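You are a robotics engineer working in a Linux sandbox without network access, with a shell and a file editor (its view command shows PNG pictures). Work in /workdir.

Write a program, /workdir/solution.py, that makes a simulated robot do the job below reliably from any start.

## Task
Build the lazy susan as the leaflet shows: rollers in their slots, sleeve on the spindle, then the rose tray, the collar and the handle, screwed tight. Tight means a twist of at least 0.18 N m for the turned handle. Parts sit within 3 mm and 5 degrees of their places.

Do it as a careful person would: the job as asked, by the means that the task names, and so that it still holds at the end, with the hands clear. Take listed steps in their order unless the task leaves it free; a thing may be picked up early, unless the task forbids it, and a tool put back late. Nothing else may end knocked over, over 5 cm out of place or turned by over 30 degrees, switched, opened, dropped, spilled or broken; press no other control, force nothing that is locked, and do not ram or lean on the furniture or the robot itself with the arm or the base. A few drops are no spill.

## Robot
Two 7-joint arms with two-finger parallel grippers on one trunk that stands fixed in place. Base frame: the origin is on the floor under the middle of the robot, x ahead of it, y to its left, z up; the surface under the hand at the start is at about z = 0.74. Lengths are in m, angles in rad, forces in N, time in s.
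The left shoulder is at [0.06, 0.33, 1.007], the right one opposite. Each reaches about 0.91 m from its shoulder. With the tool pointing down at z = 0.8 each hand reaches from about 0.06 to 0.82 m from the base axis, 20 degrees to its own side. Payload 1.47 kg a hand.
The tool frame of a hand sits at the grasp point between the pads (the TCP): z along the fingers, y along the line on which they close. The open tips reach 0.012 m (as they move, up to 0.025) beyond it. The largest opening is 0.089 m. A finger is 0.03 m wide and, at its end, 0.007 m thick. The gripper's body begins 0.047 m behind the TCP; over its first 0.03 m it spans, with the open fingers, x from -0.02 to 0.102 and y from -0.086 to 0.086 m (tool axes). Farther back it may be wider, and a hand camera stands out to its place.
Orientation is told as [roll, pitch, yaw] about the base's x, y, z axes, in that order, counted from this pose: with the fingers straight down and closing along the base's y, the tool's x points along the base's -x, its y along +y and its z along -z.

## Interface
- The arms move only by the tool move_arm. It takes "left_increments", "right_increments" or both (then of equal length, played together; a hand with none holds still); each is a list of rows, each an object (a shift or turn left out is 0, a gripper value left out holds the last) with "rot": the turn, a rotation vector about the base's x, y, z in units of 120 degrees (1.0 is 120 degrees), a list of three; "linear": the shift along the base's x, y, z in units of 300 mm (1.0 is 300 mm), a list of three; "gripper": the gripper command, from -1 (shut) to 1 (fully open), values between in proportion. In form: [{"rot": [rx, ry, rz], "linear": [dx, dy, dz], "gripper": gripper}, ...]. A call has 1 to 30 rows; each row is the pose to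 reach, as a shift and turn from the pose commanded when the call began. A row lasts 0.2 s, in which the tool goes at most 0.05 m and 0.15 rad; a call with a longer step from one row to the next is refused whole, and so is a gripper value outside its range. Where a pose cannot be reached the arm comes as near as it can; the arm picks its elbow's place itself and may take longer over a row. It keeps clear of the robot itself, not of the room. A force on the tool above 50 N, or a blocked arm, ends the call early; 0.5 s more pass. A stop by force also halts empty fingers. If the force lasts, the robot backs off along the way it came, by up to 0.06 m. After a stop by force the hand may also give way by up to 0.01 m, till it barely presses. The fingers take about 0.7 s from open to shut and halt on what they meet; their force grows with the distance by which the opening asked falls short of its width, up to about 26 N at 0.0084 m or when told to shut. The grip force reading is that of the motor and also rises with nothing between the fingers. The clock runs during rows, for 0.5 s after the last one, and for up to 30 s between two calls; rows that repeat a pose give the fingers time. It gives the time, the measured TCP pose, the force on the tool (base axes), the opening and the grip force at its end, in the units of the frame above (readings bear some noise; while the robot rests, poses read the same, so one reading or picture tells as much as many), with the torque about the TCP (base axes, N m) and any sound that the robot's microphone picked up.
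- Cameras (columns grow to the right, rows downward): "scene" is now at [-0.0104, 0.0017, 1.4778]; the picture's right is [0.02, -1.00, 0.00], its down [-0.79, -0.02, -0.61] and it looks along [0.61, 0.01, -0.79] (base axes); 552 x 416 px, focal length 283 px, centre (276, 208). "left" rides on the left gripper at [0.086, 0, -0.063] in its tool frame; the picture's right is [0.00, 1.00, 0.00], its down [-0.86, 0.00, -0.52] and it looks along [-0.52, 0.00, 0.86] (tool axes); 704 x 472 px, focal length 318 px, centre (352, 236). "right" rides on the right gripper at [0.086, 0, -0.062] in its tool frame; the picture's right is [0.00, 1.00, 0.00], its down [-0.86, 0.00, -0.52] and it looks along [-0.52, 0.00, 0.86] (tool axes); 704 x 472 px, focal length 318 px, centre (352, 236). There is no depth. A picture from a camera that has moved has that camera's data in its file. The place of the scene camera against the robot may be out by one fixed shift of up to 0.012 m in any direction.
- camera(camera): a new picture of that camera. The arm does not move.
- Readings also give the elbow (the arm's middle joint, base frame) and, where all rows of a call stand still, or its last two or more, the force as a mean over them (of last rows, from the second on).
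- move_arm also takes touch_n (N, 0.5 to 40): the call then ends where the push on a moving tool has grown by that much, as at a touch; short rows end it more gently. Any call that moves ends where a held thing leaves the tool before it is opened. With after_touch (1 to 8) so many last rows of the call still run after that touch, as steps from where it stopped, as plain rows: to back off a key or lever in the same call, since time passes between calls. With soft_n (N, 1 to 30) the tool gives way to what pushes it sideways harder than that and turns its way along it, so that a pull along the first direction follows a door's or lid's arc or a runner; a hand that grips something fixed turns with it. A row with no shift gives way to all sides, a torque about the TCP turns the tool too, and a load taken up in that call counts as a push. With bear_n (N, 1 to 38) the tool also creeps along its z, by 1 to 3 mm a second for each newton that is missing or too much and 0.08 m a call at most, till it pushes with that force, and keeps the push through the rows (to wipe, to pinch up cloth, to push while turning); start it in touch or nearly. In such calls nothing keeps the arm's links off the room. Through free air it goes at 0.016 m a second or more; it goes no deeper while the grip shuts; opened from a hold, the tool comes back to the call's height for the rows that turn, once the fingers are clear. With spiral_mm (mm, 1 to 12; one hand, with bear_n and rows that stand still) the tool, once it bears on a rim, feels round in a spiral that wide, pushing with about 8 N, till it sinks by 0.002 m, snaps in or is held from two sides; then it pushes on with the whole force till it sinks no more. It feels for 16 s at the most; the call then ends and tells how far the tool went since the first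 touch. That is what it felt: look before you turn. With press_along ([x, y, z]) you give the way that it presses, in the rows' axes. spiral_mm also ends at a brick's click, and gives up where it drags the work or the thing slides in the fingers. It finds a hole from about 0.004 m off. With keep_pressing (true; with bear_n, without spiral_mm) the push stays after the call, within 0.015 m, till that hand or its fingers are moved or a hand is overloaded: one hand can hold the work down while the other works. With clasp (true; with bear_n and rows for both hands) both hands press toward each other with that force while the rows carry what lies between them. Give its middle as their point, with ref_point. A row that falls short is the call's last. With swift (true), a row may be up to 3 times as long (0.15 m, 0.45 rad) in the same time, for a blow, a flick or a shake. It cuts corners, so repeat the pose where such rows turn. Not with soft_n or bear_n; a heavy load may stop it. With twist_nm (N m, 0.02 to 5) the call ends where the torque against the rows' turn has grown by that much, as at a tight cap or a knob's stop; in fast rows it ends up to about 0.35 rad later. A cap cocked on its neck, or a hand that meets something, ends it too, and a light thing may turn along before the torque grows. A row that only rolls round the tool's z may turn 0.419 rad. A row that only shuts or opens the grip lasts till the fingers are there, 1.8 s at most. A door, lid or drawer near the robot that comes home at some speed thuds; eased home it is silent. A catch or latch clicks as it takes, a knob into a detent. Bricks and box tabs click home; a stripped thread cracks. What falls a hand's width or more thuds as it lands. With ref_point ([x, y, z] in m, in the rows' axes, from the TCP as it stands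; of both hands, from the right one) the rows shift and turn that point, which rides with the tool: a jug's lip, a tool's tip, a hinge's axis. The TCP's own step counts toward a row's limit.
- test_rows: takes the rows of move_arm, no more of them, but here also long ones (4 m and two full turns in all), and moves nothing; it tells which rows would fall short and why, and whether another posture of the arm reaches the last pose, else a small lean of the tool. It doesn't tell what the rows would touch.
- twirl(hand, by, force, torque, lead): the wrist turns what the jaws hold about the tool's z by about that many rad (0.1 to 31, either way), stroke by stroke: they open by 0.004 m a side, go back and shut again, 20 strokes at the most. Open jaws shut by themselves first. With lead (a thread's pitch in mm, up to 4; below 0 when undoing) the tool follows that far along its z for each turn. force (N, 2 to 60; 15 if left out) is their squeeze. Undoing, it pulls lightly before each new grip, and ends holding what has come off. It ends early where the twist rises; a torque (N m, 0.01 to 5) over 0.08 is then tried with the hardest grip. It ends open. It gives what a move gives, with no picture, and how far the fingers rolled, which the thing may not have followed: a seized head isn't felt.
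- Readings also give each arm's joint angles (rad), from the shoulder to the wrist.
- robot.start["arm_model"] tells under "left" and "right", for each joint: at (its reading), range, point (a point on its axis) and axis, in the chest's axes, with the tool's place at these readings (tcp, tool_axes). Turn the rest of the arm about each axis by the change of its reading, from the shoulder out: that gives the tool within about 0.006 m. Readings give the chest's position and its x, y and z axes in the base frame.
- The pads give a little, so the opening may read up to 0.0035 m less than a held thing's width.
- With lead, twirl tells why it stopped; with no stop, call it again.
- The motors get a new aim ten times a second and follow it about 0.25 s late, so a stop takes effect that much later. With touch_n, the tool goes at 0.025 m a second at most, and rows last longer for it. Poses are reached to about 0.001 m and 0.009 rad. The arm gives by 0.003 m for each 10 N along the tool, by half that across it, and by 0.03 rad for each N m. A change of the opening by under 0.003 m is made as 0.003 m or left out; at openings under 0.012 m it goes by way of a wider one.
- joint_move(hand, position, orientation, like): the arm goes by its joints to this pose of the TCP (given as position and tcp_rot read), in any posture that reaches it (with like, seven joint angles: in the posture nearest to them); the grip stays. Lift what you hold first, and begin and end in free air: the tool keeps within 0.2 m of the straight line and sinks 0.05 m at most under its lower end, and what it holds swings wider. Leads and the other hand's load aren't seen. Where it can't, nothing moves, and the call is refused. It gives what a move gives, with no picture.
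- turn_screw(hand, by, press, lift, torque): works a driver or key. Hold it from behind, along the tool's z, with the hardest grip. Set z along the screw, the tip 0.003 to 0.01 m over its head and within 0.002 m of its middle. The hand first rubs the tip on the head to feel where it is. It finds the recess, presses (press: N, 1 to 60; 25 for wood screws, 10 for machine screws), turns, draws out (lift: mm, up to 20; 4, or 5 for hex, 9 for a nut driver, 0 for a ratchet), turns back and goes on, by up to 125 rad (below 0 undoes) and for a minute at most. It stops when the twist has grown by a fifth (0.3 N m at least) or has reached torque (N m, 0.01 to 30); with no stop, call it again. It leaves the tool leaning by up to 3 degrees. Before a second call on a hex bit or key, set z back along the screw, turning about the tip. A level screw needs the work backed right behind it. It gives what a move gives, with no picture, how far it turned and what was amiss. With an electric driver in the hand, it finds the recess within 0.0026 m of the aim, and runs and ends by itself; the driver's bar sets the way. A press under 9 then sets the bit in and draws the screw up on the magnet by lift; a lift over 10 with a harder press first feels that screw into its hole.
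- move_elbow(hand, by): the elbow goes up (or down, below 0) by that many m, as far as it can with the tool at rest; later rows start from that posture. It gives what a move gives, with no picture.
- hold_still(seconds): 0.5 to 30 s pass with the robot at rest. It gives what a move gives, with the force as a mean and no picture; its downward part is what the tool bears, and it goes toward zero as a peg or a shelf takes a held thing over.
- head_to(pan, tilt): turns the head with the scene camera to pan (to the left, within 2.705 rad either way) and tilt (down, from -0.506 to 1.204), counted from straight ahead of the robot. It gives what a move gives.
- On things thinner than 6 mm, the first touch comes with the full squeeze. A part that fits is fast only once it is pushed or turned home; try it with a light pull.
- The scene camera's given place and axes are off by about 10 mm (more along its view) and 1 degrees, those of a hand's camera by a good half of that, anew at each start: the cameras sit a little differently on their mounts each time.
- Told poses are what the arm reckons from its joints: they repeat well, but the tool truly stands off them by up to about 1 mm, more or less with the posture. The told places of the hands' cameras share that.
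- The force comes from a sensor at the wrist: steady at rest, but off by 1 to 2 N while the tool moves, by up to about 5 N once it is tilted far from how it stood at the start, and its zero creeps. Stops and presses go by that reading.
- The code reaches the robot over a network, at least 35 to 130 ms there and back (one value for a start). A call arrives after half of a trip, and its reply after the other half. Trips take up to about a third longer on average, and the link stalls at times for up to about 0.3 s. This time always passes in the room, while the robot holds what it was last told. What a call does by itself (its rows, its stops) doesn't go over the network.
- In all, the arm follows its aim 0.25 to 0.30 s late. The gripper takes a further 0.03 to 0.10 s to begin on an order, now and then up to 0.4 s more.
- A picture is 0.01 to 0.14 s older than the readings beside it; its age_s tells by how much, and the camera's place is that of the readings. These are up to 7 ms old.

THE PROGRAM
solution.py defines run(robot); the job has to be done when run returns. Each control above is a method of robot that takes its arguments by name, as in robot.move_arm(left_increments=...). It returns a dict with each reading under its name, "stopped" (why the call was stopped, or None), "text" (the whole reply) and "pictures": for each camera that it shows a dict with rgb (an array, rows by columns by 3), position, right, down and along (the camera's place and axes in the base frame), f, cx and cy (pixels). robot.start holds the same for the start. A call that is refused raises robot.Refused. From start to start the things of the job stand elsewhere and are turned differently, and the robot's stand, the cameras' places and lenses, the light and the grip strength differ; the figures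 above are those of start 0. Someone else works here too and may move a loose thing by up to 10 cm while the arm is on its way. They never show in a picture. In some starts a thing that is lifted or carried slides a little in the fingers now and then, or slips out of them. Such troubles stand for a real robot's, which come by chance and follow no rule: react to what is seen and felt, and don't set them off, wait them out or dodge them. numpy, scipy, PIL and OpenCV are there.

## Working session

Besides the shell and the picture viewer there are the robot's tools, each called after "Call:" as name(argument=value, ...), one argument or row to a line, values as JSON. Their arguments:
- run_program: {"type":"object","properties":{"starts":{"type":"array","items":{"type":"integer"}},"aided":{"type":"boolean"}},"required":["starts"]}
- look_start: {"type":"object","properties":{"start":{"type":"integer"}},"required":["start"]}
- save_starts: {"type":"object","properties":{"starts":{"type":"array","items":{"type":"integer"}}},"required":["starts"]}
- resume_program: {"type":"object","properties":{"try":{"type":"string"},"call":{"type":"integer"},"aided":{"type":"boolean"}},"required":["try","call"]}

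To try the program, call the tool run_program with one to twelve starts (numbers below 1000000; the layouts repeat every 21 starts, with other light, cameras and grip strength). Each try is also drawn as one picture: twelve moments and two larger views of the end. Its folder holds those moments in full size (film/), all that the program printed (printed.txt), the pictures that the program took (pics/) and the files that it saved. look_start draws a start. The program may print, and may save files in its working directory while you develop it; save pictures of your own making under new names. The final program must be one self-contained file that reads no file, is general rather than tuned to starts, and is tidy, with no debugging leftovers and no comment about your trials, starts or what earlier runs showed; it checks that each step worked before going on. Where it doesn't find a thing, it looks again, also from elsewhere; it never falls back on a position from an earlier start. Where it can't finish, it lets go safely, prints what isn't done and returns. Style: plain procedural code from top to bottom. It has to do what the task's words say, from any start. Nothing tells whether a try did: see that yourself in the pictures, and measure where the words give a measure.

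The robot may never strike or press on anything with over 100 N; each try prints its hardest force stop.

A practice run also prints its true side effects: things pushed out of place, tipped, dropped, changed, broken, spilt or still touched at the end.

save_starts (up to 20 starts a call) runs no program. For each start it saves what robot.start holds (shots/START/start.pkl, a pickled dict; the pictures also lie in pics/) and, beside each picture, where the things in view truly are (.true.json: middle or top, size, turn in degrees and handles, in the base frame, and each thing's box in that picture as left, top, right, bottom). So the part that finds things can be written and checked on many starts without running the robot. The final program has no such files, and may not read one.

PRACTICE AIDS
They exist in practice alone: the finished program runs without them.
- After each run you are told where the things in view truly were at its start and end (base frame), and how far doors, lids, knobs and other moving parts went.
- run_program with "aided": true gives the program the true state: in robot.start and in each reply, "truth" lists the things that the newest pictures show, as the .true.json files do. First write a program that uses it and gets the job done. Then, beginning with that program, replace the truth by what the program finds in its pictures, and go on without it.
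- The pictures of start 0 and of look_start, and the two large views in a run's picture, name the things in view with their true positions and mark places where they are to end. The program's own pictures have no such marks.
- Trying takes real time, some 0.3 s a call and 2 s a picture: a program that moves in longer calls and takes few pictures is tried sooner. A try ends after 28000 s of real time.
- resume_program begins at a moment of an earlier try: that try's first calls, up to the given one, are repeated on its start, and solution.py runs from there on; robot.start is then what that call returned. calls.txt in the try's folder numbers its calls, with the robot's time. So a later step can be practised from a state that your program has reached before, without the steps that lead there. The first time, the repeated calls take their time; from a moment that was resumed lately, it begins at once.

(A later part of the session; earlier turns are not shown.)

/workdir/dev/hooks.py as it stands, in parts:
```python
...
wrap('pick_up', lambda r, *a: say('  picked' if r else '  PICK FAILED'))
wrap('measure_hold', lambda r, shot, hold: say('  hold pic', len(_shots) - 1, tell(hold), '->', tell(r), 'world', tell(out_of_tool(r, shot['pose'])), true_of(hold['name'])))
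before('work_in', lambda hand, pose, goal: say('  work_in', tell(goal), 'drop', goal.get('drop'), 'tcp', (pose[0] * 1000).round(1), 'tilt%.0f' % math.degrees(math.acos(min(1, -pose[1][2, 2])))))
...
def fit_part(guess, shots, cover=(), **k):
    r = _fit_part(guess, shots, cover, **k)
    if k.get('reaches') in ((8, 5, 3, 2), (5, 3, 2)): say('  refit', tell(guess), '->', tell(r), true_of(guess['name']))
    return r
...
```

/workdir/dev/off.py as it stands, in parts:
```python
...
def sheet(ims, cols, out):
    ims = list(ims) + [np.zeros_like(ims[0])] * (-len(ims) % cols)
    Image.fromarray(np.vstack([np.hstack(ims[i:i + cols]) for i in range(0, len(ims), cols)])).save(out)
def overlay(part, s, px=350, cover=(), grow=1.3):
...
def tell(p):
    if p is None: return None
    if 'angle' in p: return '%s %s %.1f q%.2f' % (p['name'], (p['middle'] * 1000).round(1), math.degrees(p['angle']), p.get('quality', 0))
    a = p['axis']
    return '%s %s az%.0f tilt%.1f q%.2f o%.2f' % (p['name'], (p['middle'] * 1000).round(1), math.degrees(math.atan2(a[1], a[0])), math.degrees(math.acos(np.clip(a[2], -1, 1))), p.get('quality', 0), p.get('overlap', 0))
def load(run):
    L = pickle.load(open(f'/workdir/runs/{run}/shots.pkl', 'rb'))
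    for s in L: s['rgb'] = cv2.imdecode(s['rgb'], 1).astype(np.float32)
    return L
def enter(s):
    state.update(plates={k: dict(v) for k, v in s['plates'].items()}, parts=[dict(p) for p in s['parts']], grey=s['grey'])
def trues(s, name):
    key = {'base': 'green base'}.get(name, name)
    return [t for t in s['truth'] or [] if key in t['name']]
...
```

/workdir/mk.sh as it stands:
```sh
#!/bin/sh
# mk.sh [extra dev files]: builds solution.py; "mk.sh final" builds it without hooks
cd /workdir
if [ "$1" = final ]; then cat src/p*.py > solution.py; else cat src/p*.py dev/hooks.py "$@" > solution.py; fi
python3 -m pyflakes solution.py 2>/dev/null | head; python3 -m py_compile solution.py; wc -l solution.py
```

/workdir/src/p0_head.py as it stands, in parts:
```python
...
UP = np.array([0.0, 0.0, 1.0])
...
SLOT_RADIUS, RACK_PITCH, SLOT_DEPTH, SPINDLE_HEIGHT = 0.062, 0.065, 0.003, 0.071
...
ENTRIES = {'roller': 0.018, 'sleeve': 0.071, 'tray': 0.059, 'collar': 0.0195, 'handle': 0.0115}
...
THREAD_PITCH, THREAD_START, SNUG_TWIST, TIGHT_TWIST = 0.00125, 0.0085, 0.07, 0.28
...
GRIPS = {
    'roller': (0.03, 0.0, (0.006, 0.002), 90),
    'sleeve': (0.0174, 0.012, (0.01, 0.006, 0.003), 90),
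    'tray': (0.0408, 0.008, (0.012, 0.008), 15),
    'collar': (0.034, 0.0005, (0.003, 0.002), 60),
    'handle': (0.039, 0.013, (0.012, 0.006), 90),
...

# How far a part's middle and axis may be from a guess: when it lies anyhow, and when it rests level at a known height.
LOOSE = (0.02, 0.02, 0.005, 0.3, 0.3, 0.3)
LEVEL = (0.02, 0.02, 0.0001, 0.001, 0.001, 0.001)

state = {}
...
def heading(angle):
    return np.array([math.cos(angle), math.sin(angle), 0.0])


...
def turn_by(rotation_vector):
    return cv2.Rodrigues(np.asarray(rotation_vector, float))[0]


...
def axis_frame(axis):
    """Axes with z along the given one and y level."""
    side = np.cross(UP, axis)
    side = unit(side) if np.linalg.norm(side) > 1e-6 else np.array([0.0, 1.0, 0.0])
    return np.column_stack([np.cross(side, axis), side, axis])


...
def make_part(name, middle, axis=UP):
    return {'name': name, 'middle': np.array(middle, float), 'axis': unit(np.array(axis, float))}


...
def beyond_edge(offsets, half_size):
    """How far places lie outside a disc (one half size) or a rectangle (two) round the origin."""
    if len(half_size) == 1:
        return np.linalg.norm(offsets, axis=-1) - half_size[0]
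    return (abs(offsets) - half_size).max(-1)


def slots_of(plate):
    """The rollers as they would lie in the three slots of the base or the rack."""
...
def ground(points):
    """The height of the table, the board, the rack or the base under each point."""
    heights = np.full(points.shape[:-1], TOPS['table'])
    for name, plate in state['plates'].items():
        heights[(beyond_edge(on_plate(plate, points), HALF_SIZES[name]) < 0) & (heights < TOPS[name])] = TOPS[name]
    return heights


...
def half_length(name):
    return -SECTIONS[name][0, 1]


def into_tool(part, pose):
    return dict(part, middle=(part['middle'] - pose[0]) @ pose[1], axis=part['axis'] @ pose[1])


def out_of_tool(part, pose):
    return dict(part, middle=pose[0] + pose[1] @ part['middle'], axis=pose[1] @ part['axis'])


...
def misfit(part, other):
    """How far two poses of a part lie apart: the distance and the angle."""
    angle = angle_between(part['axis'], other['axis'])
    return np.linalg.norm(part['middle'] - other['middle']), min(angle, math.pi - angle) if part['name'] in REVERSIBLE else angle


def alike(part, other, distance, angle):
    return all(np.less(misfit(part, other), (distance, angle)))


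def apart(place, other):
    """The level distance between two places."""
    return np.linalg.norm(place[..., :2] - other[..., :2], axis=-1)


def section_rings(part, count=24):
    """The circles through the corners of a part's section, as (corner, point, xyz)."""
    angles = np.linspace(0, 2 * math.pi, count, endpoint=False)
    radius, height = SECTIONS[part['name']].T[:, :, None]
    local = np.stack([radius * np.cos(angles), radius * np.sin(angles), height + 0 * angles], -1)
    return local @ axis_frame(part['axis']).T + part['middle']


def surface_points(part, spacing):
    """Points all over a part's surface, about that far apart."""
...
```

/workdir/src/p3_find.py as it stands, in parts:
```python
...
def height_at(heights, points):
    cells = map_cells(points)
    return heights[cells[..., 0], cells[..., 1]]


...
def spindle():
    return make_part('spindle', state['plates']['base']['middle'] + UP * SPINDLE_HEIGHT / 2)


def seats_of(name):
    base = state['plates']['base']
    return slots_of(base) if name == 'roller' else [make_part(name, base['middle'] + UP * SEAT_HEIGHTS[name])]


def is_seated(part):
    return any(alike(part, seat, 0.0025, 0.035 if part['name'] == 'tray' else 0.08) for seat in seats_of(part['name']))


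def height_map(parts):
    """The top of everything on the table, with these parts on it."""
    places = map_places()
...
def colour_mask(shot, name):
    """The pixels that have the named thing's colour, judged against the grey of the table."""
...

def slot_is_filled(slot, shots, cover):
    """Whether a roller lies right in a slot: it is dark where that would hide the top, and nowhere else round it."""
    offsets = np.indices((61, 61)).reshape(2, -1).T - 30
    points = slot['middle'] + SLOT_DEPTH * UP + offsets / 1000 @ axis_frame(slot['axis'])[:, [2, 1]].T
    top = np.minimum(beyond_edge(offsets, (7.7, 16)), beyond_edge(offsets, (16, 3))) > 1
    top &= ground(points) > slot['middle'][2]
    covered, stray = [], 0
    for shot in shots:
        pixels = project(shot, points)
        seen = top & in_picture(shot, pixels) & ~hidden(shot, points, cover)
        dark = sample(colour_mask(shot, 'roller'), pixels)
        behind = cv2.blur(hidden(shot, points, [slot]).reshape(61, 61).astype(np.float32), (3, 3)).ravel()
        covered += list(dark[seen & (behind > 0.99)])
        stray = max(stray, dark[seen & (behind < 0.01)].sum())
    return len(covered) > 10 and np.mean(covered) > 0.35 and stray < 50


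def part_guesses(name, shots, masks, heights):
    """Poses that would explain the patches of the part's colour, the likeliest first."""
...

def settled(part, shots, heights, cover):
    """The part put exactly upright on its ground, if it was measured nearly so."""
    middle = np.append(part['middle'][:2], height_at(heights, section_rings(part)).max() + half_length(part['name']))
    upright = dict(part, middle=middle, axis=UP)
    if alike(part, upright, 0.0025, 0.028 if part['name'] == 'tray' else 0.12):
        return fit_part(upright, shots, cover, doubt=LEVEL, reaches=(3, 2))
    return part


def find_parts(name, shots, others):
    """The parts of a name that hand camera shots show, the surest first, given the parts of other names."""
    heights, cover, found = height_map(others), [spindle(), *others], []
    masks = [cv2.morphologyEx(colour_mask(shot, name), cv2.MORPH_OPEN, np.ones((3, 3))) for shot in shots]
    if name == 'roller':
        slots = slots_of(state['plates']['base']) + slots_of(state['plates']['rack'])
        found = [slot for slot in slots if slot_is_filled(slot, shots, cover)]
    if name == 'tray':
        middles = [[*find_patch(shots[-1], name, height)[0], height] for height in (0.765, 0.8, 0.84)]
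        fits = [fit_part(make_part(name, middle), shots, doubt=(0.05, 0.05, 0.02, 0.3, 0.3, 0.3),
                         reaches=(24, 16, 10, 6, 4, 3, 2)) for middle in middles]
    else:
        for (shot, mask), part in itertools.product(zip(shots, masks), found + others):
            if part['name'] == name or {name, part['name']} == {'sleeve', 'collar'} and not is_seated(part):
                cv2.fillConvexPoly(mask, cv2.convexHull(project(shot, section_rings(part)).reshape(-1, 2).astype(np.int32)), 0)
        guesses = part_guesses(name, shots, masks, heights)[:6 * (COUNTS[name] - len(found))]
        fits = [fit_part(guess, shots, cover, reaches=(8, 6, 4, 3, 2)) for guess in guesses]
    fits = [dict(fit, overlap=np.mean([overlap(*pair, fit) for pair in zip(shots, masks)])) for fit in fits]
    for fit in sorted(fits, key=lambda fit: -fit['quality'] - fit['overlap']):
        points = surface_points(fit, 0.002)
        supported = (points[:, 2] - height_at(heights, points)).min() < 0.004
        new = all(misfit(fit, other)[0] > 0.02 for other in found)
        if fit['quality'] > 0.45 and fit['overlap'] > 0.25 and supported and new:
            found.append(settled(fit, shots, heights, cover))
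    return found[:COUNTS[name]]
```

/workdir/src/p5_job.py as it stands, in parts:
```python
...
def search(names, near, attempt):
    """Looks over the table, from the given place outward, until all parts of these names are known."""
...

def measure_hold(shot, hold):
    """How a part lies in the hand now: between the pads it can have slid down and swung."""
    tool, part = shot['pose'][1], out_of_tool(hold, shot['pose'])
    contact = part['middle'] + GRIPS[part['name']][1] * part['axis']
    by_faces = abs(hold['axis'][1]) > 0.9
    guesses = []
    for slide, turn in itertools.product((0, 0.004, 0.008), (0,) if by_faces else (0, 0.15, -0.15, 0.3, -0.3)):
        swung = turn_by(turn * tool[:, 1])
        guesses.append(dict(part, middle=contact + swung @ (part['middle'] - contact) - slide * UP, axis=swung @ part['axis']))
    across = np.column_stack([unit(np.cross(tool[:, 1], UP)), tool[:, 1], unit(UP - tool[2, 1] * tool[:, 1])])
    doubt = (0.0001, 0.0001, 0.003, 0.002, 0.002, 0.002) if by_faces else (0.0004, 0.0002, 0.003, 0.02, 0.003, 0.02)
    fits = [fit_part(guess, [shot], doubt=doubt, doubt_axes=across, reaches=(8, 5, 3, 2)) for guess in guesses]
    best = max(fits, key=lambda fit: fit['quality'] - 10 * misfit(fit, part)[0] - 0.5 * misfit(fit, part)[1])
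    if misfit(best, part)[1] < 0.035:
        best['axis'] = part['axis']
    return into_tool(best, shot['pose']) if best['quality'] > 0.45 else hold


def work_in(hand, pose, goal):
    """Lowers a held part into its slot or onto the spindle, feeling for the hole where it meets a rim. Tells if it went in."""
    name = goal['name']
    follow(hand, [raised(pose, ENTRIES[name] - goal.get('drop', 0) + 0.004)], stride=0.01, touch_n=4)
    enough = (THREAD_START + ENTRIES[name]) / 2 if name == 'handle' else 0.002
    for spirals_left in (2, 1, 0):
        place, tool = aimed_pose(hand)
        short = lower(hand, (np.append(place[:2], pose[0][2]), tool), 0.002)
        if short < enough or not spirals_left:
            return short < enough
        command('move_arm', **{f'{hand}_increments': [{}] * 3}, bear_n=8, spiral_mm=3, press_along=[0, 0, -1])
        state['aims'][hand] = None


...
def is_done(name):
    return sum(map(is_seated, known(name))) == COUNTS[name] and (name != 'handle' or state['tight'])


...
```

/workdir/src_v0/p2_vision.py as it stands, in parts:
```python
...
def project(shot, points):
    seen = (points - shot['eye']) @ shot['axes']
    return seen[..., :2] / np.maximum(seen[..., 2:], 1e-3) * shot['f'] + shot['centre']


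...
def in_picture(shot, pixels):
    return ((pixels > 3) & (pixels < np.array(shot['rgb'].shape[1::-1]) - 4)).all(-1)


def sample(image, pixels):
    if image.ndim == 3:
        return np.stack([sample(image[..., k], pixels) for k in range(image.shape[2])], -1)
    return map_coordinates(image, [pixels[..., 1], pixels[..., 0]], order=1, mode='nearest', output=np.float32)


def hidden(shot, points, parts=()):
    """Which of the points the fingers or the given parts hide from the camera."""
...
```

```bash
cd /workdir && cat > /tmp/a.py <<'E'
exec(open('/workdir/dev/off.py').read())
def stats(slot, shot, cover):
    pts = surface_points(slot, 0.001)
    pts = pts[(pts[:,2] > slot['middle'][2] + SLOT_DEPTH + 0.004) & (abs((pts - slot['middle']) @ slot['axis']) < 0.0055)]
    px = project(shot, pts)
    seen = in_picture(shot, px) & ~hidden(shot, pts, [slot, *cover])
    if seen.sum() < 100: return None
    return float(sample(colour_mask(shot, 'roller'), px[seen]).mean())
import collections
res=collections.defaultdict(list)
for run in ['014_start13','014_start0','014_start18']:
    L=load(run)
    for k,s in enumerate(L):
        if s['camera']=='scene' or s['opening']<0.08 or 'base' not in s['plates'] or 'rack' not in s['plates']: continue
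        enter(s)
        if any(t['centre'][2]>0.78 for t in trues(s,'tray')): continue
        for pl in ('base','rack'):
            for slot in slots_of(state['plates'][pl]):
                if apart(slot['middle'],s['eye'])>0.4: continue
                v=stats(slot,s,[spindle()])
                if v is None: continue
                f=any(np.linalg.norm(t['centre']-slot['middle'])<0.01 for t in trues(s,'roller'))
                res[run,pl,f].append(round(v,2))
for k in sorted(res): print(k,sorted(res[k]))
E
python3 /tmp/a.py
```

```text
('014_start0', 'base', False) [0.0, 0.0, 0.0, 0.0, 0.0, 0.0, 0.0, 0.0, 0.0, 0.0, 0.01]
('014_start0', 'base', True) [0.67, 0.68, 0.81, 0.81, 0.82, 0.82, 0.84, 0.85, 0.86, 0.87, 0.88, 0.89, 0.9, 0.91, 0.92, 0.93, 0.95, 0.95, 0.97, 0.99, 0.99, 0.99]
('014_start0', 'rack', False) [0.0, 0.0, 0.0, 0.0, 0.0, 0.0, 0.0, 0.0, 0.0, 0.0, 0.0, 0.0, 0.0, 0.0, 0.0]
('014_start0', 'rack', True) [0.63, 0.66, 0.68, 0.68, 0.68, 0.69, 0.71, 0.72, 0.74, 0.75, 0.75, 0.8, 0.81, 0.92]
('014_start13', 'base', False) [0.0, 0.0, 0.0, 0.0, 0.0, 0.0, 0.0, 0.0, 0.0, 0.0, 0.0, 0.0, 0.0]
('014_start13', 'base', True) [0.61, 0.73, 0.76, 0.82, 0.82, 0.83, 0.84, 0.84, 0.86, 0.86, 0.86, 0.87, 0.88, 0.9, 0.91, 0.92, 0.92, 0.93, 0.94, 0.95, 0.95, 0.95, 0.95, 0.96, 0.96, 0.96, 0.96, 0.96, 0.96, 0.97, 0.97, 0.97, 0.98, 0.99, 0.99, 0.99, 1.0, 1.0, 1.0, 1.0, 1.0]
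('014_start13', 'rack', False) [0.0, 0.0, 0.0, 0.0, 0.0, 0.0, 0.0, 0.0, 0.0, 0.0, 0.0, 0.0, 0.0, 0.0]
('014_start13', 'rack', True) [0.61, 0.61, 0.68, 0.7, 0.79, 0.88, 0.89, 0.92, 0.94, 0.97, 0.97, 0.97, 0.98, 0.98, 0.99]
('014_start18', 'base', False) [0.0, 0.0, 0.0, 0.0, 0.0, 0.0, 0.0, 0.0, 0.0, 0.0, 0.0, 0.0, 0.0]
('014_start18', 'base', True) [0.6, 0.65, 0.68, 0.76, 0.8, 0.81, 0.83, 0.84, 0.86, 0.9, 0.9, 0.91, 0.92, 0.92, 0.93, 0.98, 0.99, 0.99, 0.99, 1.0]
('014_start18', 'rack', False) [0.0, 0.0, 0.0, 0.0, 0.0, 0.0, 0.0, 0.0, 0.0]
('014_start18', 'rack', True) [0.75, 0.76, 0.79, 0.81, 0.85, 0.88, 0.93, 0.93, 0.94, 0.98]
```

```bash
cd /workdir && for r in 014_start0 014_start18; do sed -n '/work_in handle/,/TIGHT/p' runs/$r/log.txt | cut -c1-260; done; cat > /tmp/a.py <<'E'
exec(open('/workdir/dev/off.py').read())
for run in ['014_start13','014_start0','014_start18']:
    L=load(run); last=None
    for k,s in enumerate(L):
        for t in trues(s,'base'):
            v=(t['centre'][:2],t['yaw'])
            if v!=last: print(run,k,s['call'],v)
            last=v
E
python3 /tmp/a.py
```

```text
  work_in handle [626.3  53.9 859.8] az0 tilt0.0 q0.00 o0.00 drop None tcp [626.1  53.8 883.8] tilt0
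    . 309 move_ r t506 [625.9  53.8 899.2] F [-0.5, -0.2, 0.4] T [0.01, -0.07, 0.0] w 0.0392 {'touch_n': 4}  
    . 310 move_ r t508 [625.8  54.  895.9] F [-0.3, 0.0, 0.0] T [0.0, -0.01, 0.01] w 0.0392 {'touch_n': 4} STOP stopped in row 5 (right hand): the force on the tool changed by as much as was asked; the commanded pose now lies on the row's lin 
    . 311 move_ r t526 [628.1  51.4 891.2] F [0.3, 5.1, 6.5] T [0.05, -0.03, 0.04] w 0.0392 {'bear_n': 8, 'spiral_mm': 3, 'press_along': [0, 0, -1]}  
    . 312 move_ r t527 [628.   51.4 891.2] F [0.0, 0.5, 0.6] T [-0.01, 0.0, 0.01] w 0.0392 {'touch_n': 4} STOP stopped in row 3 (right hand): the force on the tool changed by as much as was asked; the commanded pose now lies on the row's lin 
  in
    . 313 twirl r t595 [627.6  51.8 889.3] F [-0.2, -0.5, 0.3] T [0.06, -0.01, 0.01] w 0.0577 {'by': 16.0, 'force': 15, 'torque': 0.07, 'lead': 1.25}  ['fingers rolled: 16.005', 'strokes: 7']
    . 314 twirl r t658 [627.8  53.5 887.2] F [-0.3, -0.5, 0.4] T [0.06, -0.02, 0.0] w 0.0577 {'by': 16.0, 'force': 15, 'torque': 0.07, 'lead': 1.25}  ['fingers rolled: 15.533', 'strokes: 6']
    . 315 twirl r t705 [628.4  53.2 887.2] F [-0.2, -0.2, 0.4] T [0.0, -0.01, 0.0] w 0.0577 {'by': 16.0, 'force': 15, 'torque': 0.07, 'lead': 1.25} STOP the twist at the wrist rose to the torque asked for ['fingers rolled: 6.161', 'strokes: 5', 'stopped: the t
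    . 316 move_ r t706 [628.3  52.9 887.1] F [-0.6, 0.0, -0.4] T [-0.02, -0.06, 0.01] w 0.0577   
    . 318 move_ r t708 [628.4  53.2 887.3] F [-0.4, 0.3, 0.6] T [-0.06, 0.02, 0.01] w 0.0395   
    . 319 move_ r t709 [628.4  53.2 887.3] F [-0.1, 0.2, 0.2] T [-0.06, -0.01, 0.33] w 0.0395   
  TIGHT [-0.06, -0.01, 0.33]
  work_in handle [705.9  93.6 860.2] az0 tilt0.0 q0.00 o0.00 drop None tcp [706.2  93.7 884.2] tilt0
    . 371 move_ l t599 [706.1  93.7 899.8] F [-0.1, -0.4, 0.3] T [0.05, -0.01, 0.01] w 0.0397 {'touch_n': 4}  
    . 372 move_ l t601 [706.8  94.3 892.4] F [-0.1, 0.3, 0.8] T [-0.04, -0.04, 0.02] w 0.0397 {'touch_n': 4} STOP stopped in row 7 (left hand): the force on the tool changed by as much as was asked; the commanded pose now lies on the row's line 
  in
    . 373 twirl l t658 [705.7  94.2 889.7] F [0.1, -0.1, 0.6] T [0.01, 0.03, 0.01] w 0.058 {'by': 16.0, 'force': 15, 'torque': 0.07, 'lead': 1.25}  ['fingers rolled: 16.005', 'strokes: 6']
    . 374 twirl l t724 [705.7  95.1 888.4] F [0.1, 0.1, 0.4] T [-0.03, 0.01, 0.0] w 0.058 {'by': 16.0, 'force': 15, 'torque': 0.07, 'lead': 1.25}  ['fingers rolled: 16.005', 'strokes: 6']
    . 375 twirl l t760 [705.8  95.3 888.5] F [0.1, 0.2, 0.7] T [-0.05, 0.02, 0.02] w 0.0577 {'by': 16.0, 'force': 15, 'torque': 0.07, 'lead': 1.25} STOP the twist at the wrist rose to the torque asked for ['fingers rolled: 5.411', 'strokes: 4', 'stopped: the t
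    . 376 move_ l t764 [705.9  95.1 888.4] F [0.0, 0.2, 0.5] T [-0.04, 0.0, 0.01] w 0.0577   
    . 378 move_ l t767 [705.9  95.1 888.6] F [0.2, 0.1, 0.6] T [-0.03, 0.02, 0.01] w 0.0397   
    . 379 move_ l t768 [705.9  95.1 888.6] F [0.2, 0.0, 0.4] T [-0.03, 0.03, 0.17] w 0.0397   
    . 380 move_ l t769 [705.9  95.1 888.6] F [0.5, 0.2, 0.5] T [-0.05, 0.06, 0.17] w 0.0397   
    . 381 move_ l t769 [705.9  95.1 888.6] F [0.2, 0.1, 0.6] T [-0.03, 0.03, 0.17] w 0.0397   
    . 382 move_ l t770 [705.9  95.1 888.6] F [0.1, 0.0, 0.6] T [-0.03, 0.01, 0.22] w 0.0397   
    . 383 move_ l t771 [705.9  95.1 888.5] F [-0.4, -0.1, 2.3] T [0.01, 0.04, 0.21] w 0.0397   
    . 384 move_ l t772 [705.9  95.1 888.5] F [0.0, -0.2, 3.1] T [-0.01, 0.03, 0.26] w 0.0397   
    . 385 move_ l t773 [705.9  95.1 888.5] F [0.1, -0.4, 3.0] T [0.02, 0.02, 0.28] w 0.0397   
    . 386 move_ l t773 [705.9  95.1 888.5] F [0.3, -0.2, 2.9] T [-0.03, 0.05, 0.29] w 0.0397   
    . 387 move_ l t774 [705.9  95.1 888.5] F [0.0, 0.0, 2.9] T [-0.04, 0.03, 0.31] w 0.0397   
  TIGHT [-0.04, 0.03, 0.31]
014_start13 0 4 ([0.599, 0.104], 52.0)
014_start13 7 32 ([0.613, 0.202], 52.0)
014_start13 60 363 ([0.613, 0.201], 52.0)
014_start0 0 4 ([0.626, 0.056], -90.0)
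014_start0 35 198 ([0.626, 0.054], -90.0)
014_start0 53 326 ([0.628, 0.053], -85.0)
014_start18 0 4 ([0.709, 0.093], -95.0)
014_start18 25 153 ([0.706, 0.094], -95.0)
014_start18 29 185 ([0.706, 0.093], -95.0)
014_start18 58 394 ([0.705, 0.094], -94.0)
```

```bash
cd /workdir && cat > /tmp/a.py <<'E'
exec(open('/workdir/dev/off.py').read())
ims=[]
for run,kk in [('014_start18',[(37,38),(42,43),(47,48)]),('014_start13',[(52,53)]),('014_start0',[(43,44)])]:
    L=load(run)
    for ks in kk:
        shots=[L[k] for k in ks]; enter(shots[1]); others=[p for p in state['parts'] if p['name']!='collar']
        seat=seats_of('collar')[0]
        for rise in (0,0.004,0.008,0.012):
            f=fit_part(dict(seat,middle=seat['middle']+UP*rise),shots,[spindle(),*others],doubt=(0.002,0.002,0.005,*LEVEL[3:]),reaches=(8,6,4,3,2))
            print(run,ks,rise,tell(f),trues(shots[1],'collar')[0]['centre'])
            if rise==0: ims+= [overlay(f,s,300,[spindle(),*others],1.6) for s in shots]
sheet(ims,4,'/workdir/v/a.png')
E
python3 /tmp/a.py
```

```text
014_start18 (37, 38) 0 collar [706.2  93.3 825.3] az62 tilt0.0 q0.83 o0.00 [0.706, 0.093, 0.826]
014_start18 (37, 38) 0.004 collar [706.1  93.3 825.4] az58 tilt0.0 q0.83 o0.00 [0.706, 0.093, 0.826]
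014_start18 (37, 38) 0.008 collar [706.1  93.3 825.5] az43 tilt0.0 q0.81 o0.00 [0.706, 0.093, 0.826]
014_start18 (37, 38) 0.012 collar [705.7  93.2 833.2] az156 tilt0.0 q0.44 o0.00 [0.706, 0.093, 0.826]
014_start18 (42, 43) 0 collar [705.9  93.5 823.1] az63 tilt0.0 q0.64 o0.00 [0.705, 0.093, 0.826]
014_start18 (42, 43) 0.004 collar [705.9  93.5 823.1] az52 tilt0.0 q0.64 o0.00 [0.705, 0.093, 0.826]
014_start18 (42, 43) 0.008 collar [705.9  93.5 823.2] az40 tilt0.0 q0.64 o0.00 [0.705, 0.093, 0.826]
014_start18 (42, 43) 0.012 collar [706.3  93.5 833.2] az-167 tilt0.0 q0.33 o0.00 [0.705, 0.093, 0.826]
014_start18 (47, 48) 0 collar [706.3  93.  823.5] az-121 tilt0.0 q0.81 o0.00 [0.706, 0.093, 0.826]
014_start18 (47, 48) 0.004 collar [706.3  93.  823.6] az-122 tilt0.0 q0.83 o0.00 [0.706, 0.093, 0.826]
014_start18 (47, 48) 0.008 collar [706.3  93.  823.7] az-123 tilt0.0 q0.82 o0.00 [0.706, 0.093, 0.826]
014_start18 (47, 48) 0.012 collar [706.3  93.5 832.7] az78 tilt0.0 q0.37 o0.00 [0.706, 0.093, 0.826]
014_start13 (52, 53) 0 collar [613.  202.9 825.2] az-172 tilt0.0 q0.87 o0.00 [0.613, 0.203, 0.826]
014_start13 (52, 53) 0.004 collar [613.1 202.9 825.3] az-173 tilt0.0 q0.85 o0.00 [0.613, 0.203, 0.826]
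014_start13 (52, 53) 0.008 collar [613.1 202.9 825.3] az-173 tilt0.0 q0.87 o0.00 [0.613, 0.203, 0.826]
014_start13 (52, 53) 0.012 collar [612.9 202.5 833.9] az-93 tilt0.0 q0.43 o0.00 [0.613, 0.203, 0.826]
014_start0 (43, 44) 0 collar [626.4  54.6 825. ] az-97 tilt0.0 q0.67 o0.00 [0.626, 0.055, 0.826]
014_start0 (43, 44) 0.004 collar [626.3  54.6 825.1] az-87 tilt0.0 q0.67 o0.00 [0.626, 0.055, 0.826]
014_start0 (43, 44) 0.008 collar [626.3  54.7 825.2] az-89 tilt0.0 q0.66 o0.00 [0.626, 0.055, 0.826]
014_start0 (43, 44) 0.012 collar [626.1  54.9 835.3] az109 tilt0.0 q0.43 o0.00 [0.626, 0.055, 0.826]
```

View /workdir/v/a.png

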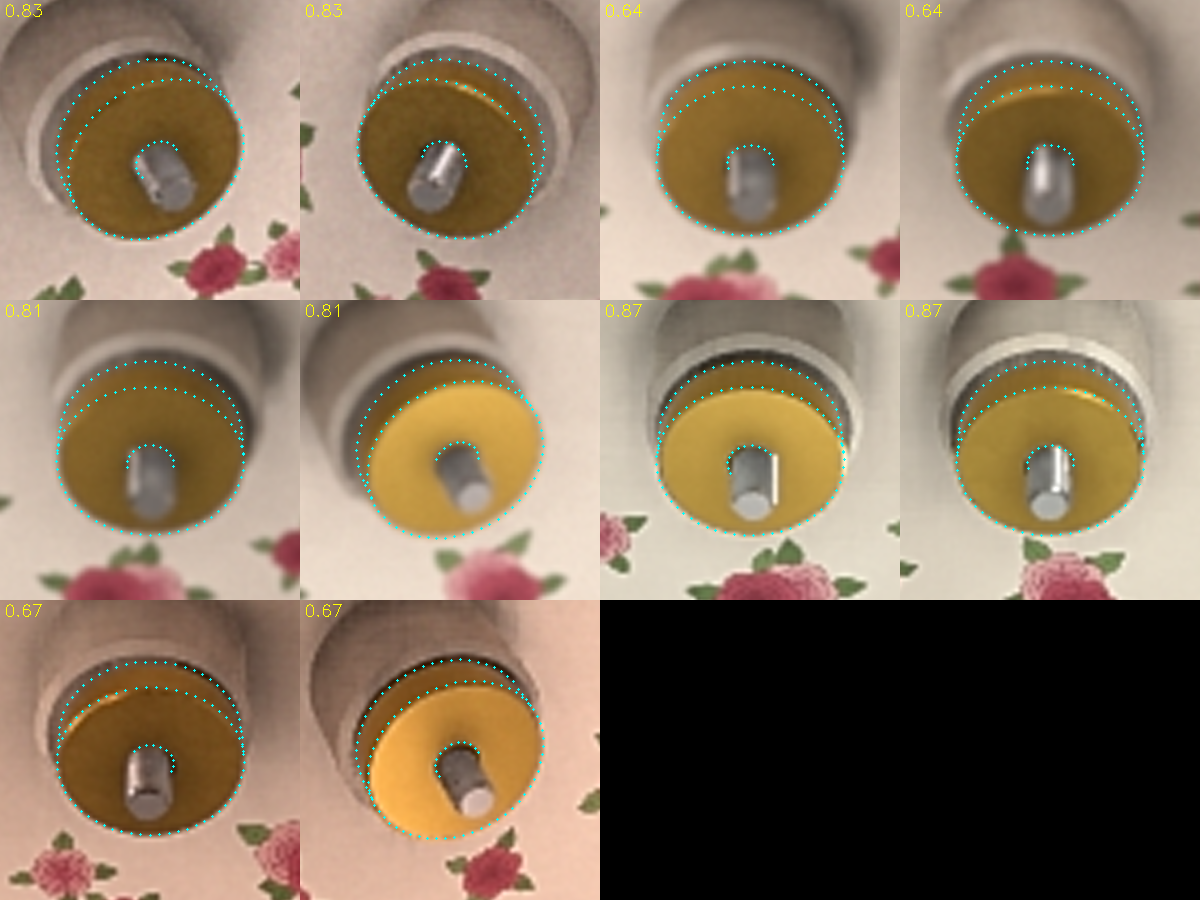

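```bash
cd /workdir && cp -r src src_v1 && python3 - <<'E'
import re
def sub(f, a, b):
    s = open(f).read(); assert s.count(a) == 1, (f, a, s.count(a)); open(f, 'w').write(s.replace(a, b))
def func(f, name, new):
    s = open(f).read(); m = re.search(r'^def %s\(.*?(?=^\n\n(def |# ---)|\Z)' % name, s, re.S | re.M); assert m, name
    open(f, 'w').write(s[:m.start()] + new.lstrip('\n') + s[m.end():])
P0,P1,P2,P3,P4,P5=['src/p%d_%s.py'%x for x in enumerate('head arm vision find plan job'.split())]
func(P3,'slot_is_filled','''
def slot_is_filled(slot, shots, cover):
    """Whether a roller lies right in a slot: its colour shows where its wheel would, and nowhere else on the top round it."""
    wheel = surface_points(slot, 0.0015)
    wheel = wheel[(wheel[:, 2] > slot['middle'][2] + 0.007) & (abs((wheel - slot['middle']) @ slot['axis']) < 0.0055)]
    offsets = np.indices((61, 61)).reshape(2, -1).T - 30
    top = slot['middle'] + SLOT_DEPTH * UP + offsets / 1000 @ axis_frame(slot['axis'])[:, [2, 1]].T
    solid = (np.minimum(beyond_edge(offsets, (7.7, 16)), beyond_edge(offsets, (16, 3))) > 1.5) & (ground(top) > slot['middle'][2])
    shares, stray = [], 0
    for shot in shots:
        mask = colour_mask(shot, 'roller')
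        seen = in_picture(shot, project(shot, wheel)) & ~hidden(shot, wheel, [slot, *cover])
        shares += list(sample(mask, project(shot, wheel[seen])))
        behind = cv2.dilate(hidden(shot, top, [slot, *cover]).reshape(61, 61).astype(np.uint8), np.ones((5, 5))).ravel()
        bare = project(shot, top[solid & (behind == 0)])
        stray = max(stray, sample(mask, bare[in_picture(shot, bare)]).sum())
    return len(shares) > 40 and np.mean(shares) > 0.3 and stray < 50
''')
func(P3,'is_seated','''
def is_seated(part):
    """Whether a part is in its place. It can't sink below that, so a lower reading is allowed more error."""
    return any(apart(part['middle'], seat['middle']) < 0.003 and -0.005 < (part['middle'] - seat['middle'])[2] < 0.0025
               and misfit(part, seat)[1] < (0.035 if part['name'] == 'tray' else 0.08) for seat in seats_of(part['name']))
''')
func(P3,'settled','''
def settled(part, shots, heights, cover):
    """The part measured again as exactly upright, if the spindle runs through it or it stands nearly so on its ground."""
    name, top = part['name'], spindle()['middle'] + UP * SPINDLE_HEIGHT / 2
    if name in ('sleeve', 'collar', 'handle') and apart(part['middle'], top) < 0.005 and part['middle'][2] < top[2] + half_length(name) - 0.003:
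        fits = [fit_part(make_part(name, np.append(part['middle'][:2], height)), shots, cover, doubt=THREADED)
                for height in (part['middle'][2], seats_of(name)[0]['middle'][2])]
        return max(fits, key=lambda fit: fit['quality'])
    upright = make_part(name, np.append(part['middle'][:2], height_at(heights, section_rings(part)).max() + half_length(name)))
    if alike(part, upright, 0.003, 0.028 if name == 'tray' else 0.12):
        return fit_part(upright, shots, cover, doubt=LEVEL, reaches=(3, 2))
    return part
''')
sub(P0,'''# How far a part's middle and axis may be from a guess: when it lies anyhow, and when it rests level at a known height.
LOOSE = (0.02, 0.02, 0.005, 0.3, 0.3, 0.3)
''','''# How far a part's middle and axis may be from a guess: lying anyhow, on the spindle, and level at a known height.
LOOSE = (0.02, 0.02, 0.005, 0.3, 0.3, 0.3)
THREADED = (0.002, 0.002, 0.005, 0.001, 0.001, 0.001)
''')
sub(P3,"supported = (points[:, 2] - height_at(heights, points)).min() < 0.004","supported = name == 'tray' or (points[:, 2] - height_at(heights, points)).min() < 0.004")
func(P5,'measure_hold','''
def measure_hold(shot, hold):
    """How a part lies in the hand now: between the pads it can have slid and swung.

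    A roller that is held by its faces merges with the fingers, but its slot guides it in from a little way off.
    """
    if abs(hold['axis'][1]) > 0.9:
        return hold
    tool, part = shot['pose'][1], out_of_tool(hold, shot['pose'])
    contact, round_grip = part['middle'] + GRIPS[part['name']][1] * part['axis'], part['name'] == 'handle'
    firm = fit_part(part, [shot], doubt=(0.0005, 0.0002, 0.001, 0.02, 0.003, 0.02), doubt_axes=tool, reaches=(8, 5, 3, 2))
    guesses = [(shift, np.zeros(3)) for shift in ([0.005, 0, 0], [-0.005, 0, 0], [0, 0, 0.005], [0, 0, -0.005], [0, 0, 0.01])]
    guesses += [(np.zeros(3), [0, turn, 0]) for turn in (0, 0.15, -0.15, 0.3, -0.3)]
    guesses += [(np.zeros(3), turn * np.cross(hold['axis'], [0, 1, 0])) for turn in (0.15, -0.15) if round_grip]
    doubt, slid = (0.005, 0.002 if round_grip else 0.0002, 0.005, 0.15, 0.15 if round_grip else 0.003, 0.15), []
    for shift, turn in guesses:
        swung = turn_by(tool @ turn)
        guess = dict(part, middle=contact + swung @ (part['middle'] - contact) + tool @ shift, axis=swung @ part['axis'])
        slid.append(fit_part(guess, [shot], doubt=doubt, doubt_axes=tool, reaches=(10, 8, 5, 3, 2)))
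    best = max([dict(firm, quality=firm['quality'] + 0.12), *slid], key=lambda fit: fit['quality'])
    if misfit(best, part)[1] < 0.035:
        best['axis'] = part['axis']
    return into_tool(best, shot['pose']) if best['quality'] > 0.5 else hold
''')
sub(P5,"    enough = (THREAD_START + ENTRIES[name]) / 2 if name == 'handle' else 0.002\n",
"    enough = {'roller': 0.011 - goal.get('drop', 0), 'handle': (THREAD_START + ENTRIES[name]) / 2}.get(name, 0.002)\n")
sub('dev/hooks.py',"if k.get('reaches') in ((8, 5, 3, 2), (5, 3, 2))","if k.get('reaches') in ((8, 5, 3, 2), (5, 3, 2))")
E
cat > dev/t8.py <<'E'
# replays measure_hold on logged hold pictures
exec(open('/workdir/dev/off.py').read())
import re
for run in sys.argv[1:]:
    L=load(run)
    for line in open(f'/workdir/runs/{run}/log.txt'):
        m=re.match(r'  hold pic (\d+) (\w+) \[(.*?)\] az(\S+) tilt(\S+)',line)
        if not m or m[2]=='roller' and abs(float(m[4]))==90: continue
        s=L[int(m[1])]; enter(s); az,t=np.radians([float(m[4]),float(m[5])])
        hold=make_part(m[2],np.array(m[3].split(),float)/1000,heading(az)*math.sin(t)+UP*math.cos(t))
        t0=time.time(); r=measure_hold(s,hold); w=out_of_tool(r,s['pose'])
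        tr=min(trues(s,m[2]),key=lambda t:np.linalg.norm(t['centre']-w['middle']))
        print(run[4:],m[1],tell(r),'err',((w['middle']-tr['centre'])*1000).round(1),'plan err',((out_of_tool(hold,s['pose'])['middle']-tr['centre'])*1000).round(1),'tilt %.1f true %d'%(math.degrees(math.acos(min(1,w['axis'][2]))),tr['tilt']),'%.1fs'%(time.time()-t0))
E
python3 dev/t8.py 014_start13 014_start0 014_start18
cat > dev/t9.py <<'E'
# replays find_parts on logged pairs
exec(open('/workdir/dev/off.py').read())
import re
for run in sys.argv[2:]:
    L=load(run); seen=set()
    for line in open(f'/workdir/runs/{run}/log.txt'):
        m=re.match(r'  found (\w+) pic (\d+)',line)
        if not m or m[0] in seen or sys.argv[1] not in ('all',m[1]): continue
        seen.add(m[0]); k=int(m[2]); name=m[1]
        shots=[s for s in L[k-1:k+1] if s['opening']>0.08 and s['camera']==L[k]['camera']]; enter(L[k])
        if L[k+1:]: state['plates']=L[k+1]['plates']
        found=find_parts(name,shots,[p for p in state['parts'] if p['name']!=name]); tr=trues(L[k],name)
        out=[]
        for p in found:
            t=min(tr,key=lambda t:np.linalg.norm(t['centre']-p['middle'])) if tr else dict(centre=[0,0,0],tilt=0)
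            out.append('%s t%.0f/%d q%.2f%s'%(((p['middle']-t['centre'])*1000).round(1),math.degrees(math.acos(min(1,p['axis'][2]))),t['tilt'],p.get('quality',0),' S' if is_seated(p) else ''))
        print(run[4:],k,name,len(tr),out)
E
python3 dev/t9.py all 014_start13 014_start0 014_start18
```

```text
start13 43 sleeve [ 7.  -0.  25.9] az0 tilt165.0 q0.85 o0.00 err [0.5 0.4 0.2] plan err [0.4 0.2 0.4] tilt 0.1 true 0 0.2s
start13 47 tray [ 0.1 -0.  18.4] az6 tilt180.0 q0.85 o0.00 err [ 0.   0.2 -0.1] plan err [-0.   0.3 -0.3] tilt 0.2 true 0 0.4s
start13 51 collar [-0.2 -0.  21. ] az40 tilt180.0 q0.87 o0.00 err [-0.1  0.5 -0.3] plan err [ 0.1  0.5 -0.2] tilt 0.1 true 0 0.2s
start13 55 handle [ 0.4  1.9 18.9] az-93 tilt171.1 q0.93 o0.00 err [-0.3 -0.5  0.8] plan err [-2.1 -1.4 -4.2] tilt 8.9 true 9 0.4s
start13 59 handle [ 0.2  0.  23.8] az10 tilt180.0 q1.08 o0.00 err [0.6 0.3 0.7] plan err [0.4 0.5 0.6] tilt 0.1 true 0 0.4s
start0 34 sleeve [-3.2  0.  25.7] az0 tilt165.0 q0.91 o0.00 err [0.6 0.6 0.7] plan err [0.6 0.6 0.8] tilt 0.4 true 0 0.2s
start0 38 tray [-0.2 -0.  19.1] az-4 tilt180.0 q0.82 o0.00 err [ 0.3  0.3 -0.4] plan err [0.5 0.3 0.1] tilt 0.1 true 0 0.3s
start0 42 collar [ 0.  -0.  21.7] az16 tilt180.0 q0.99 o0.00 err [ 0.3 -0.1 -0.9] plan err [ 0.3 -0.2 -0.1] tilt 0.1 true 0 0.2s
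start0 48 handle [-9.   0.  20.8] az0 tilt135.0 q1.00 o0.00 err [-0.3  0.5  0.4] plan err [-0.8  0.8  0.7] tilt 0.2 true 1 0.3s
start0 52 handle [ 0.7  0.3 23.5] az25 tilt180.0 q0.94 o0.00 err [0.4 0.3 0.8] plan err [-0.4 -0.1  0.4] tilt 0.1 true 1 0.4s
start18 28 sleeve [ 8.6  0.  21.5] az0 tilt165.0 q0.75 o0.00 err [0.8 0.4 2.2] plan err [ 0.3  0.1 -2.2] tilt 0.2 true 1 0.2s
start18 32 tray [ 0.   0.  19.3] az-18 tilt180.0 q0.77 o0.00 err [1.1 1.  0.1] plan err [1.1 1.  0.8] tilt 0.0 true 0 0.4s
start18 36 collar [-0.3 -0.  24.2] az0 tilt165.0 q0.90 o0.00 err [0.2 0.3 0. ] plan err [-0.1  0.   2.3] tilt 0.3 true 0 0.2s
start18 40 collar [ 0.1 -0.  21.5] az0 tilt169.8 q0.78 o0.00 err [ 0.1  0.3 -0.7] plan err [ 0.   0.3 -0.1] tilt 10.2 true 13 0.2s
start18 41 collar [ 0.  -0.  21.6] az0 tilt170.7 q0.84 o0.00 err [ 0.7  0.8 -0.4] plan err [ 0.7  0.8 -0.5] tilt 0.0 true 4 0.2s
start18 45 collar [ 0.5  0.  22.6] az0 tilt176.1 q0.62 o0.00 err [ 0.9  1.8 -2. ] plan err [ 0.9  1.8 -0.3] tilt 18.8 true 21 0.3s
start18 46 collar [ 0.5 -0.  22.5] az0 tilt177.1 q0.77 o0.00 err [ 1.   1.7 -1.6] plan err [ 1.   1.7 -1.7] tilt 0.2 true 3 0.3s
start18 53 handle [ 7.   0.1 28.2] az180 tilt150.0 q0.97 o0.00 err [-0.5  0.3  0. ] plan err [-0.8  0.5  0.4] tilt 0.2 true 1 0.4s
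start18 57 handle [-0.3 -0.1 24. ] az16 tilt180.0 q1.00 o0.00 err [ 0.8  1.1 -0.3] plan err [ 1.1  1.2 -0.2] tilt 0.2 true 0 0.4s
start13 10 tray 1 ['[ 0.5  0.3 -0.1] t0/0 q0.80']
start13 12 roller 3 ['[-0.5  0.7 -0.3] t90/90 q0.00', '[-0.5  0.4 -0.3] t90/90 q0.00', '[-0.5  0.  -0.3] t90/90 q0.00']
start13 12 sleeve 1 ['[ 0.4 -0.1 -0.3] t0/0 q0.97']
start13 12 collar 1 ['[ 0.3  0.5 -0. ] t0/0 q0.96']
start13 12 handle 1 ['[ 0.   0.1 -0. ] t0/0 q0.88']
start13 18 roller 3 ['[-0.3 -0.6 -0.6] t90/90 q0.00 S', '[-0.5  0.4 -0.3] t90/90 q0.00']
start13 20 roller 3 ['[-0.5  0.7 -0.3] t90/90 q0.00', '[-0.5  0.4 -0.3] t90/90 q0.00']
start13 26 roller 3 ['[-0.4 -0.5 -0.5] t90/90 q0.00 S', '[ 0.2  0.1 -0.5] t90/90 q0.00 S', '[-0.5  0.7 -0.3] t90/90 q0.00']
start13 28 roller 3 ['[ 0.  -0.5 -0.3] t90/90 q0.00 S', '[ 0.7  0.1 -0.3] t90/90 q0.00 S', '[-0.5  0.7 -0.3] t90/90 q0.00']
start13 30 roller 3 ['[ 0.  -0.5 -0.3] t90/90 q0.00 S', '[ 0.7  0.1 -0.3] t90/90 q0.00 S', '[-0.5  0.7 -0.3] t90/90 q0.00']
start13 34 roller 3 ['[-0.2 -0.6 -0.4] t90/90 q0.00 S', '[-0.4  0.1 -0.4] t90/90 q0.00 S', '[ 0.1  0.3 -0.4] t90/90 q0.00 S']
start13 36 roller 3 ['[-0.2 -0.5 -0.3] t90/90 q0.00 S', '[-0.5 -0.2 -0.3] t90/90 q0.00 S', '[ 0.4  0.1 -0.3] t90/90 q0.00 S']
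start13 39 roller 3 ['[-0.2 -0.4 -0.4] t90/90 q0.00 S', '[-0.5 -0.2 -0.4] t90/90 q0.00 S', '[ 0.5  0.1 -0.4] t90/90 q0.00 S']
start13 41 roller 3 ['[-0.2 -0.4 -0.4] t90/90 q0.00 S', '[-0.5 -0.2 -0.4] t90/90 q0.00 S', '[ 0.5  0.1 -0.4] t90/90 q0.00 S']
start13 45 sleeve 1 ['[-0.3  0.4  0.1] t0/0 q0.81 S']
start13 49 tray 1 ['[-0.3  0.7 -0.6] t0/0 q0.87 S']
start13 53 tray 1 ['[-0.3  0.7 -0.8] t0/0 q0.83 S']
start13 53 collar 1 ['[ 0.  -0.  -0.8] t0/0 q0.87 S']
start13 57 handle 1 ['[ 0.1 -0.5  0. ] t0/0 q0.90']
start13 61 tray 1 ['[ 0.   0.6 -0.6] t0/0 q0.82 S']
start13 61 handle 1 ['[-0.1  0.4  0.4] t0/0 q0.72 S']
start0 12 tray 1 ['[ 0.3  0.3 -0.1] t0/0 q0.71']
start0 14 roller 3 ['[ 1.  -0.2 -0.4] t90/90 q0.00', '[ 1.   0.5 -0.4] t90/90 q0.00', '[ 1.   0.1 -0.4] t90/90 q0.00']
start0 14 sleeve 1 ['[-1.1  0.3 -0.3] t0/0 q0.60']
start0 14 collar 1 ['[-0.6  0.3 -0. ] t0/0 q0.95']
start0 14 handle 1 ['[ 2.   1.2 -1.5] t75/84 q0.62']
start0 19 roller 3 ['[ 0.9  0.7 -0.6] t90/90 q0.00 S', '[ 1.   0.5 -0.4] t90/90 q0.00']
start0 21 roller 3 ['[ 0.9  0.7 -0.6] t90/90 q0.00 S', '[ 1.  -0.2 -0.4] t90/90 q0.00', '[ 1.   0.5 -0.4] t90/90 q0.00']
start0 26 roller 3 ['[ 0.4 -0.3 -0.6] t90/90 q0.00 S', '[ 0.1  0.3 -0.6] t90/90 q0.00 S', '[ 1.  -0.2 -0.4] t90/90 q0.00']
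start0 28 roller 3 ['[ 0.1  0.3 -0.6] t90/90 q0.00 S', '[ 1.  -0.2 -0.4] t90/90 q0.00']
start0 32 roller 3 ['[-0.6  1.  -0.5] t90/90 q0.00 S', '[-0.   0.  -0.5] t90/90 q0.00 S', '[-0.2  0.6 -0.5] t90/90 q0.00 S']
start0 36 sleeve 1 ['[-0.4  0.1  0.2] t0/0 q0.90 S']
start0 40 tray 1 ['[ 0.1 -0.4 -0.9] t0/0 q0.91 S']
start0 44 tray 1 ['[-0.4 -0.4 -0.9] t0/0 q0.83 S']
start0 44 collar 1 ['[ 0.4 -0.3 -1. ] t0/0 q0.68 S']
start0 46 handle 1 ['[0.1 0.4 0. ] t82/83 q0.92']
start0 50 handle 1 ['[-0.5 -0.4  0. ] t0/0 q0.94']
start0 54 tray 1 ['[ 0.2 -0.1 -1.1] t0/0 q0.80']
start0 54 handle 1 ['[ 0.6  0.2 -0.1] t0/0 q0.73 S']
start18 10 tray 1 ['[-0.  -0.6 -0. ] t0/0 q0.43']
start18 12 roller 3 ['[ 0.1  0.6 -1.3] t90/90 q0.00', '[ 0.1  0.7 -1.3] t90/90 q0.00', '[ 0.1  0.9 -1.3] t90/90 q0.00']
start18 12 sleeve 1 ['[ 1.9  0.2 -0.3] t0/0 q0.65']
start18 12 collar 1 ['[ 0.5  1.2 -0. ] t0/0 q0.49']
start18 12 handle 1 ['[ 1.3 -1.1 -2.7] t85/84 q0.85']
start18 16 roller 3 ['[ 0.3  0.2 -0.4] t90/90 q0.00 S', '[ 0.1  0.7 -1.3] t90/90 q0.00']
start18 18 roller 3 ['[ 0.3  0.2 -0.4] t90/90 q0.00 S', '[ 0.1  0.6 -1.3] t90/90 q0.00', '[ 0.1  0.7 -1.3] t90/90 q0.00']
start18 22 roller 3 ['[ 0.1  0.2 -0.2] t90/90 q0.00 S', '[-0.6  0.2 -0.2] t90/90 q0.00 S']
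start18 26 roller 3 ['[ 0.3  1.3 -1.7] t90/90 q0.00 S', '[-0.3  0.2 -1.7] t90/90 q0.00 S', '[ 0.7  1.3 -1.7] t90/90 q0.00 S']
start18 30 sleeve 1 ['[-0.5  0.5  0.4] t0/0 q0.87 S']
start18 34 tray 1 ['[ 0.1  1.1 -2.1] t0/0 q0.72 S']
start18 38 tray 1 ['[-0.1  0.4 -0.6] t0/0 q0.80 S']
start18 38 collar 1 ['[ 0.1  0.3 -0.7] t0/0 q0.82 S']
start18 43 tray 1 ['[-0.2  0.7 -2.6] t0/0 q0.67 S']
start18 43 collar 1 ['[ 0.9  0.5 -2.9] t0/0 q0.64 S']
start18 48 tray 1 ['[ 1.   0.9 -2.5] t1/0 q0.63 S']
start18 48 collar 1 ['[ 0.3 -0.1 -2.6] t0/0 q0.81 S']
start18 51 handle 1 ['[-0.2  0.4 -0.3] t82/83 q0.93']
start18 55 handle 1 ['[-0.3  0.2  0. ] t0/0 q0.91']
start18 59 tray 1 ['[-1.   0.3 -3.1] t1/0 q0.64 S']
start18 59 handle 1 ['[ 0.9  0.8 -2. ] t0/0 q0.72 S']
```

```bash
cd /workdir && cat > dev/ed.py <<'E'
import re
def sub(f, a, b):
    s = open(f).read(); assert s.count(a) == 1, (f, a, s.count(a)); open(f, 'w').write(s.replace(a, b))
def func(f, name, new):
    s = open(f).read(); m = re.search(r'^def %s\(.*?(?=^\n\n(def |# ---)|\Z)' % name, s, re.S | re.M); assert m, name
    open(f, 'w').write(s[:m.start()] + new.lstrip('\n') + s[m.end():])
P0,P1,P2,P3,P4,P5=['/workdir/src/p%d_%s.py'%x for x in enumerate('head arm vision find plan job'.split())]
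E
./mk.sh
```

```text
1445 solution.py
```

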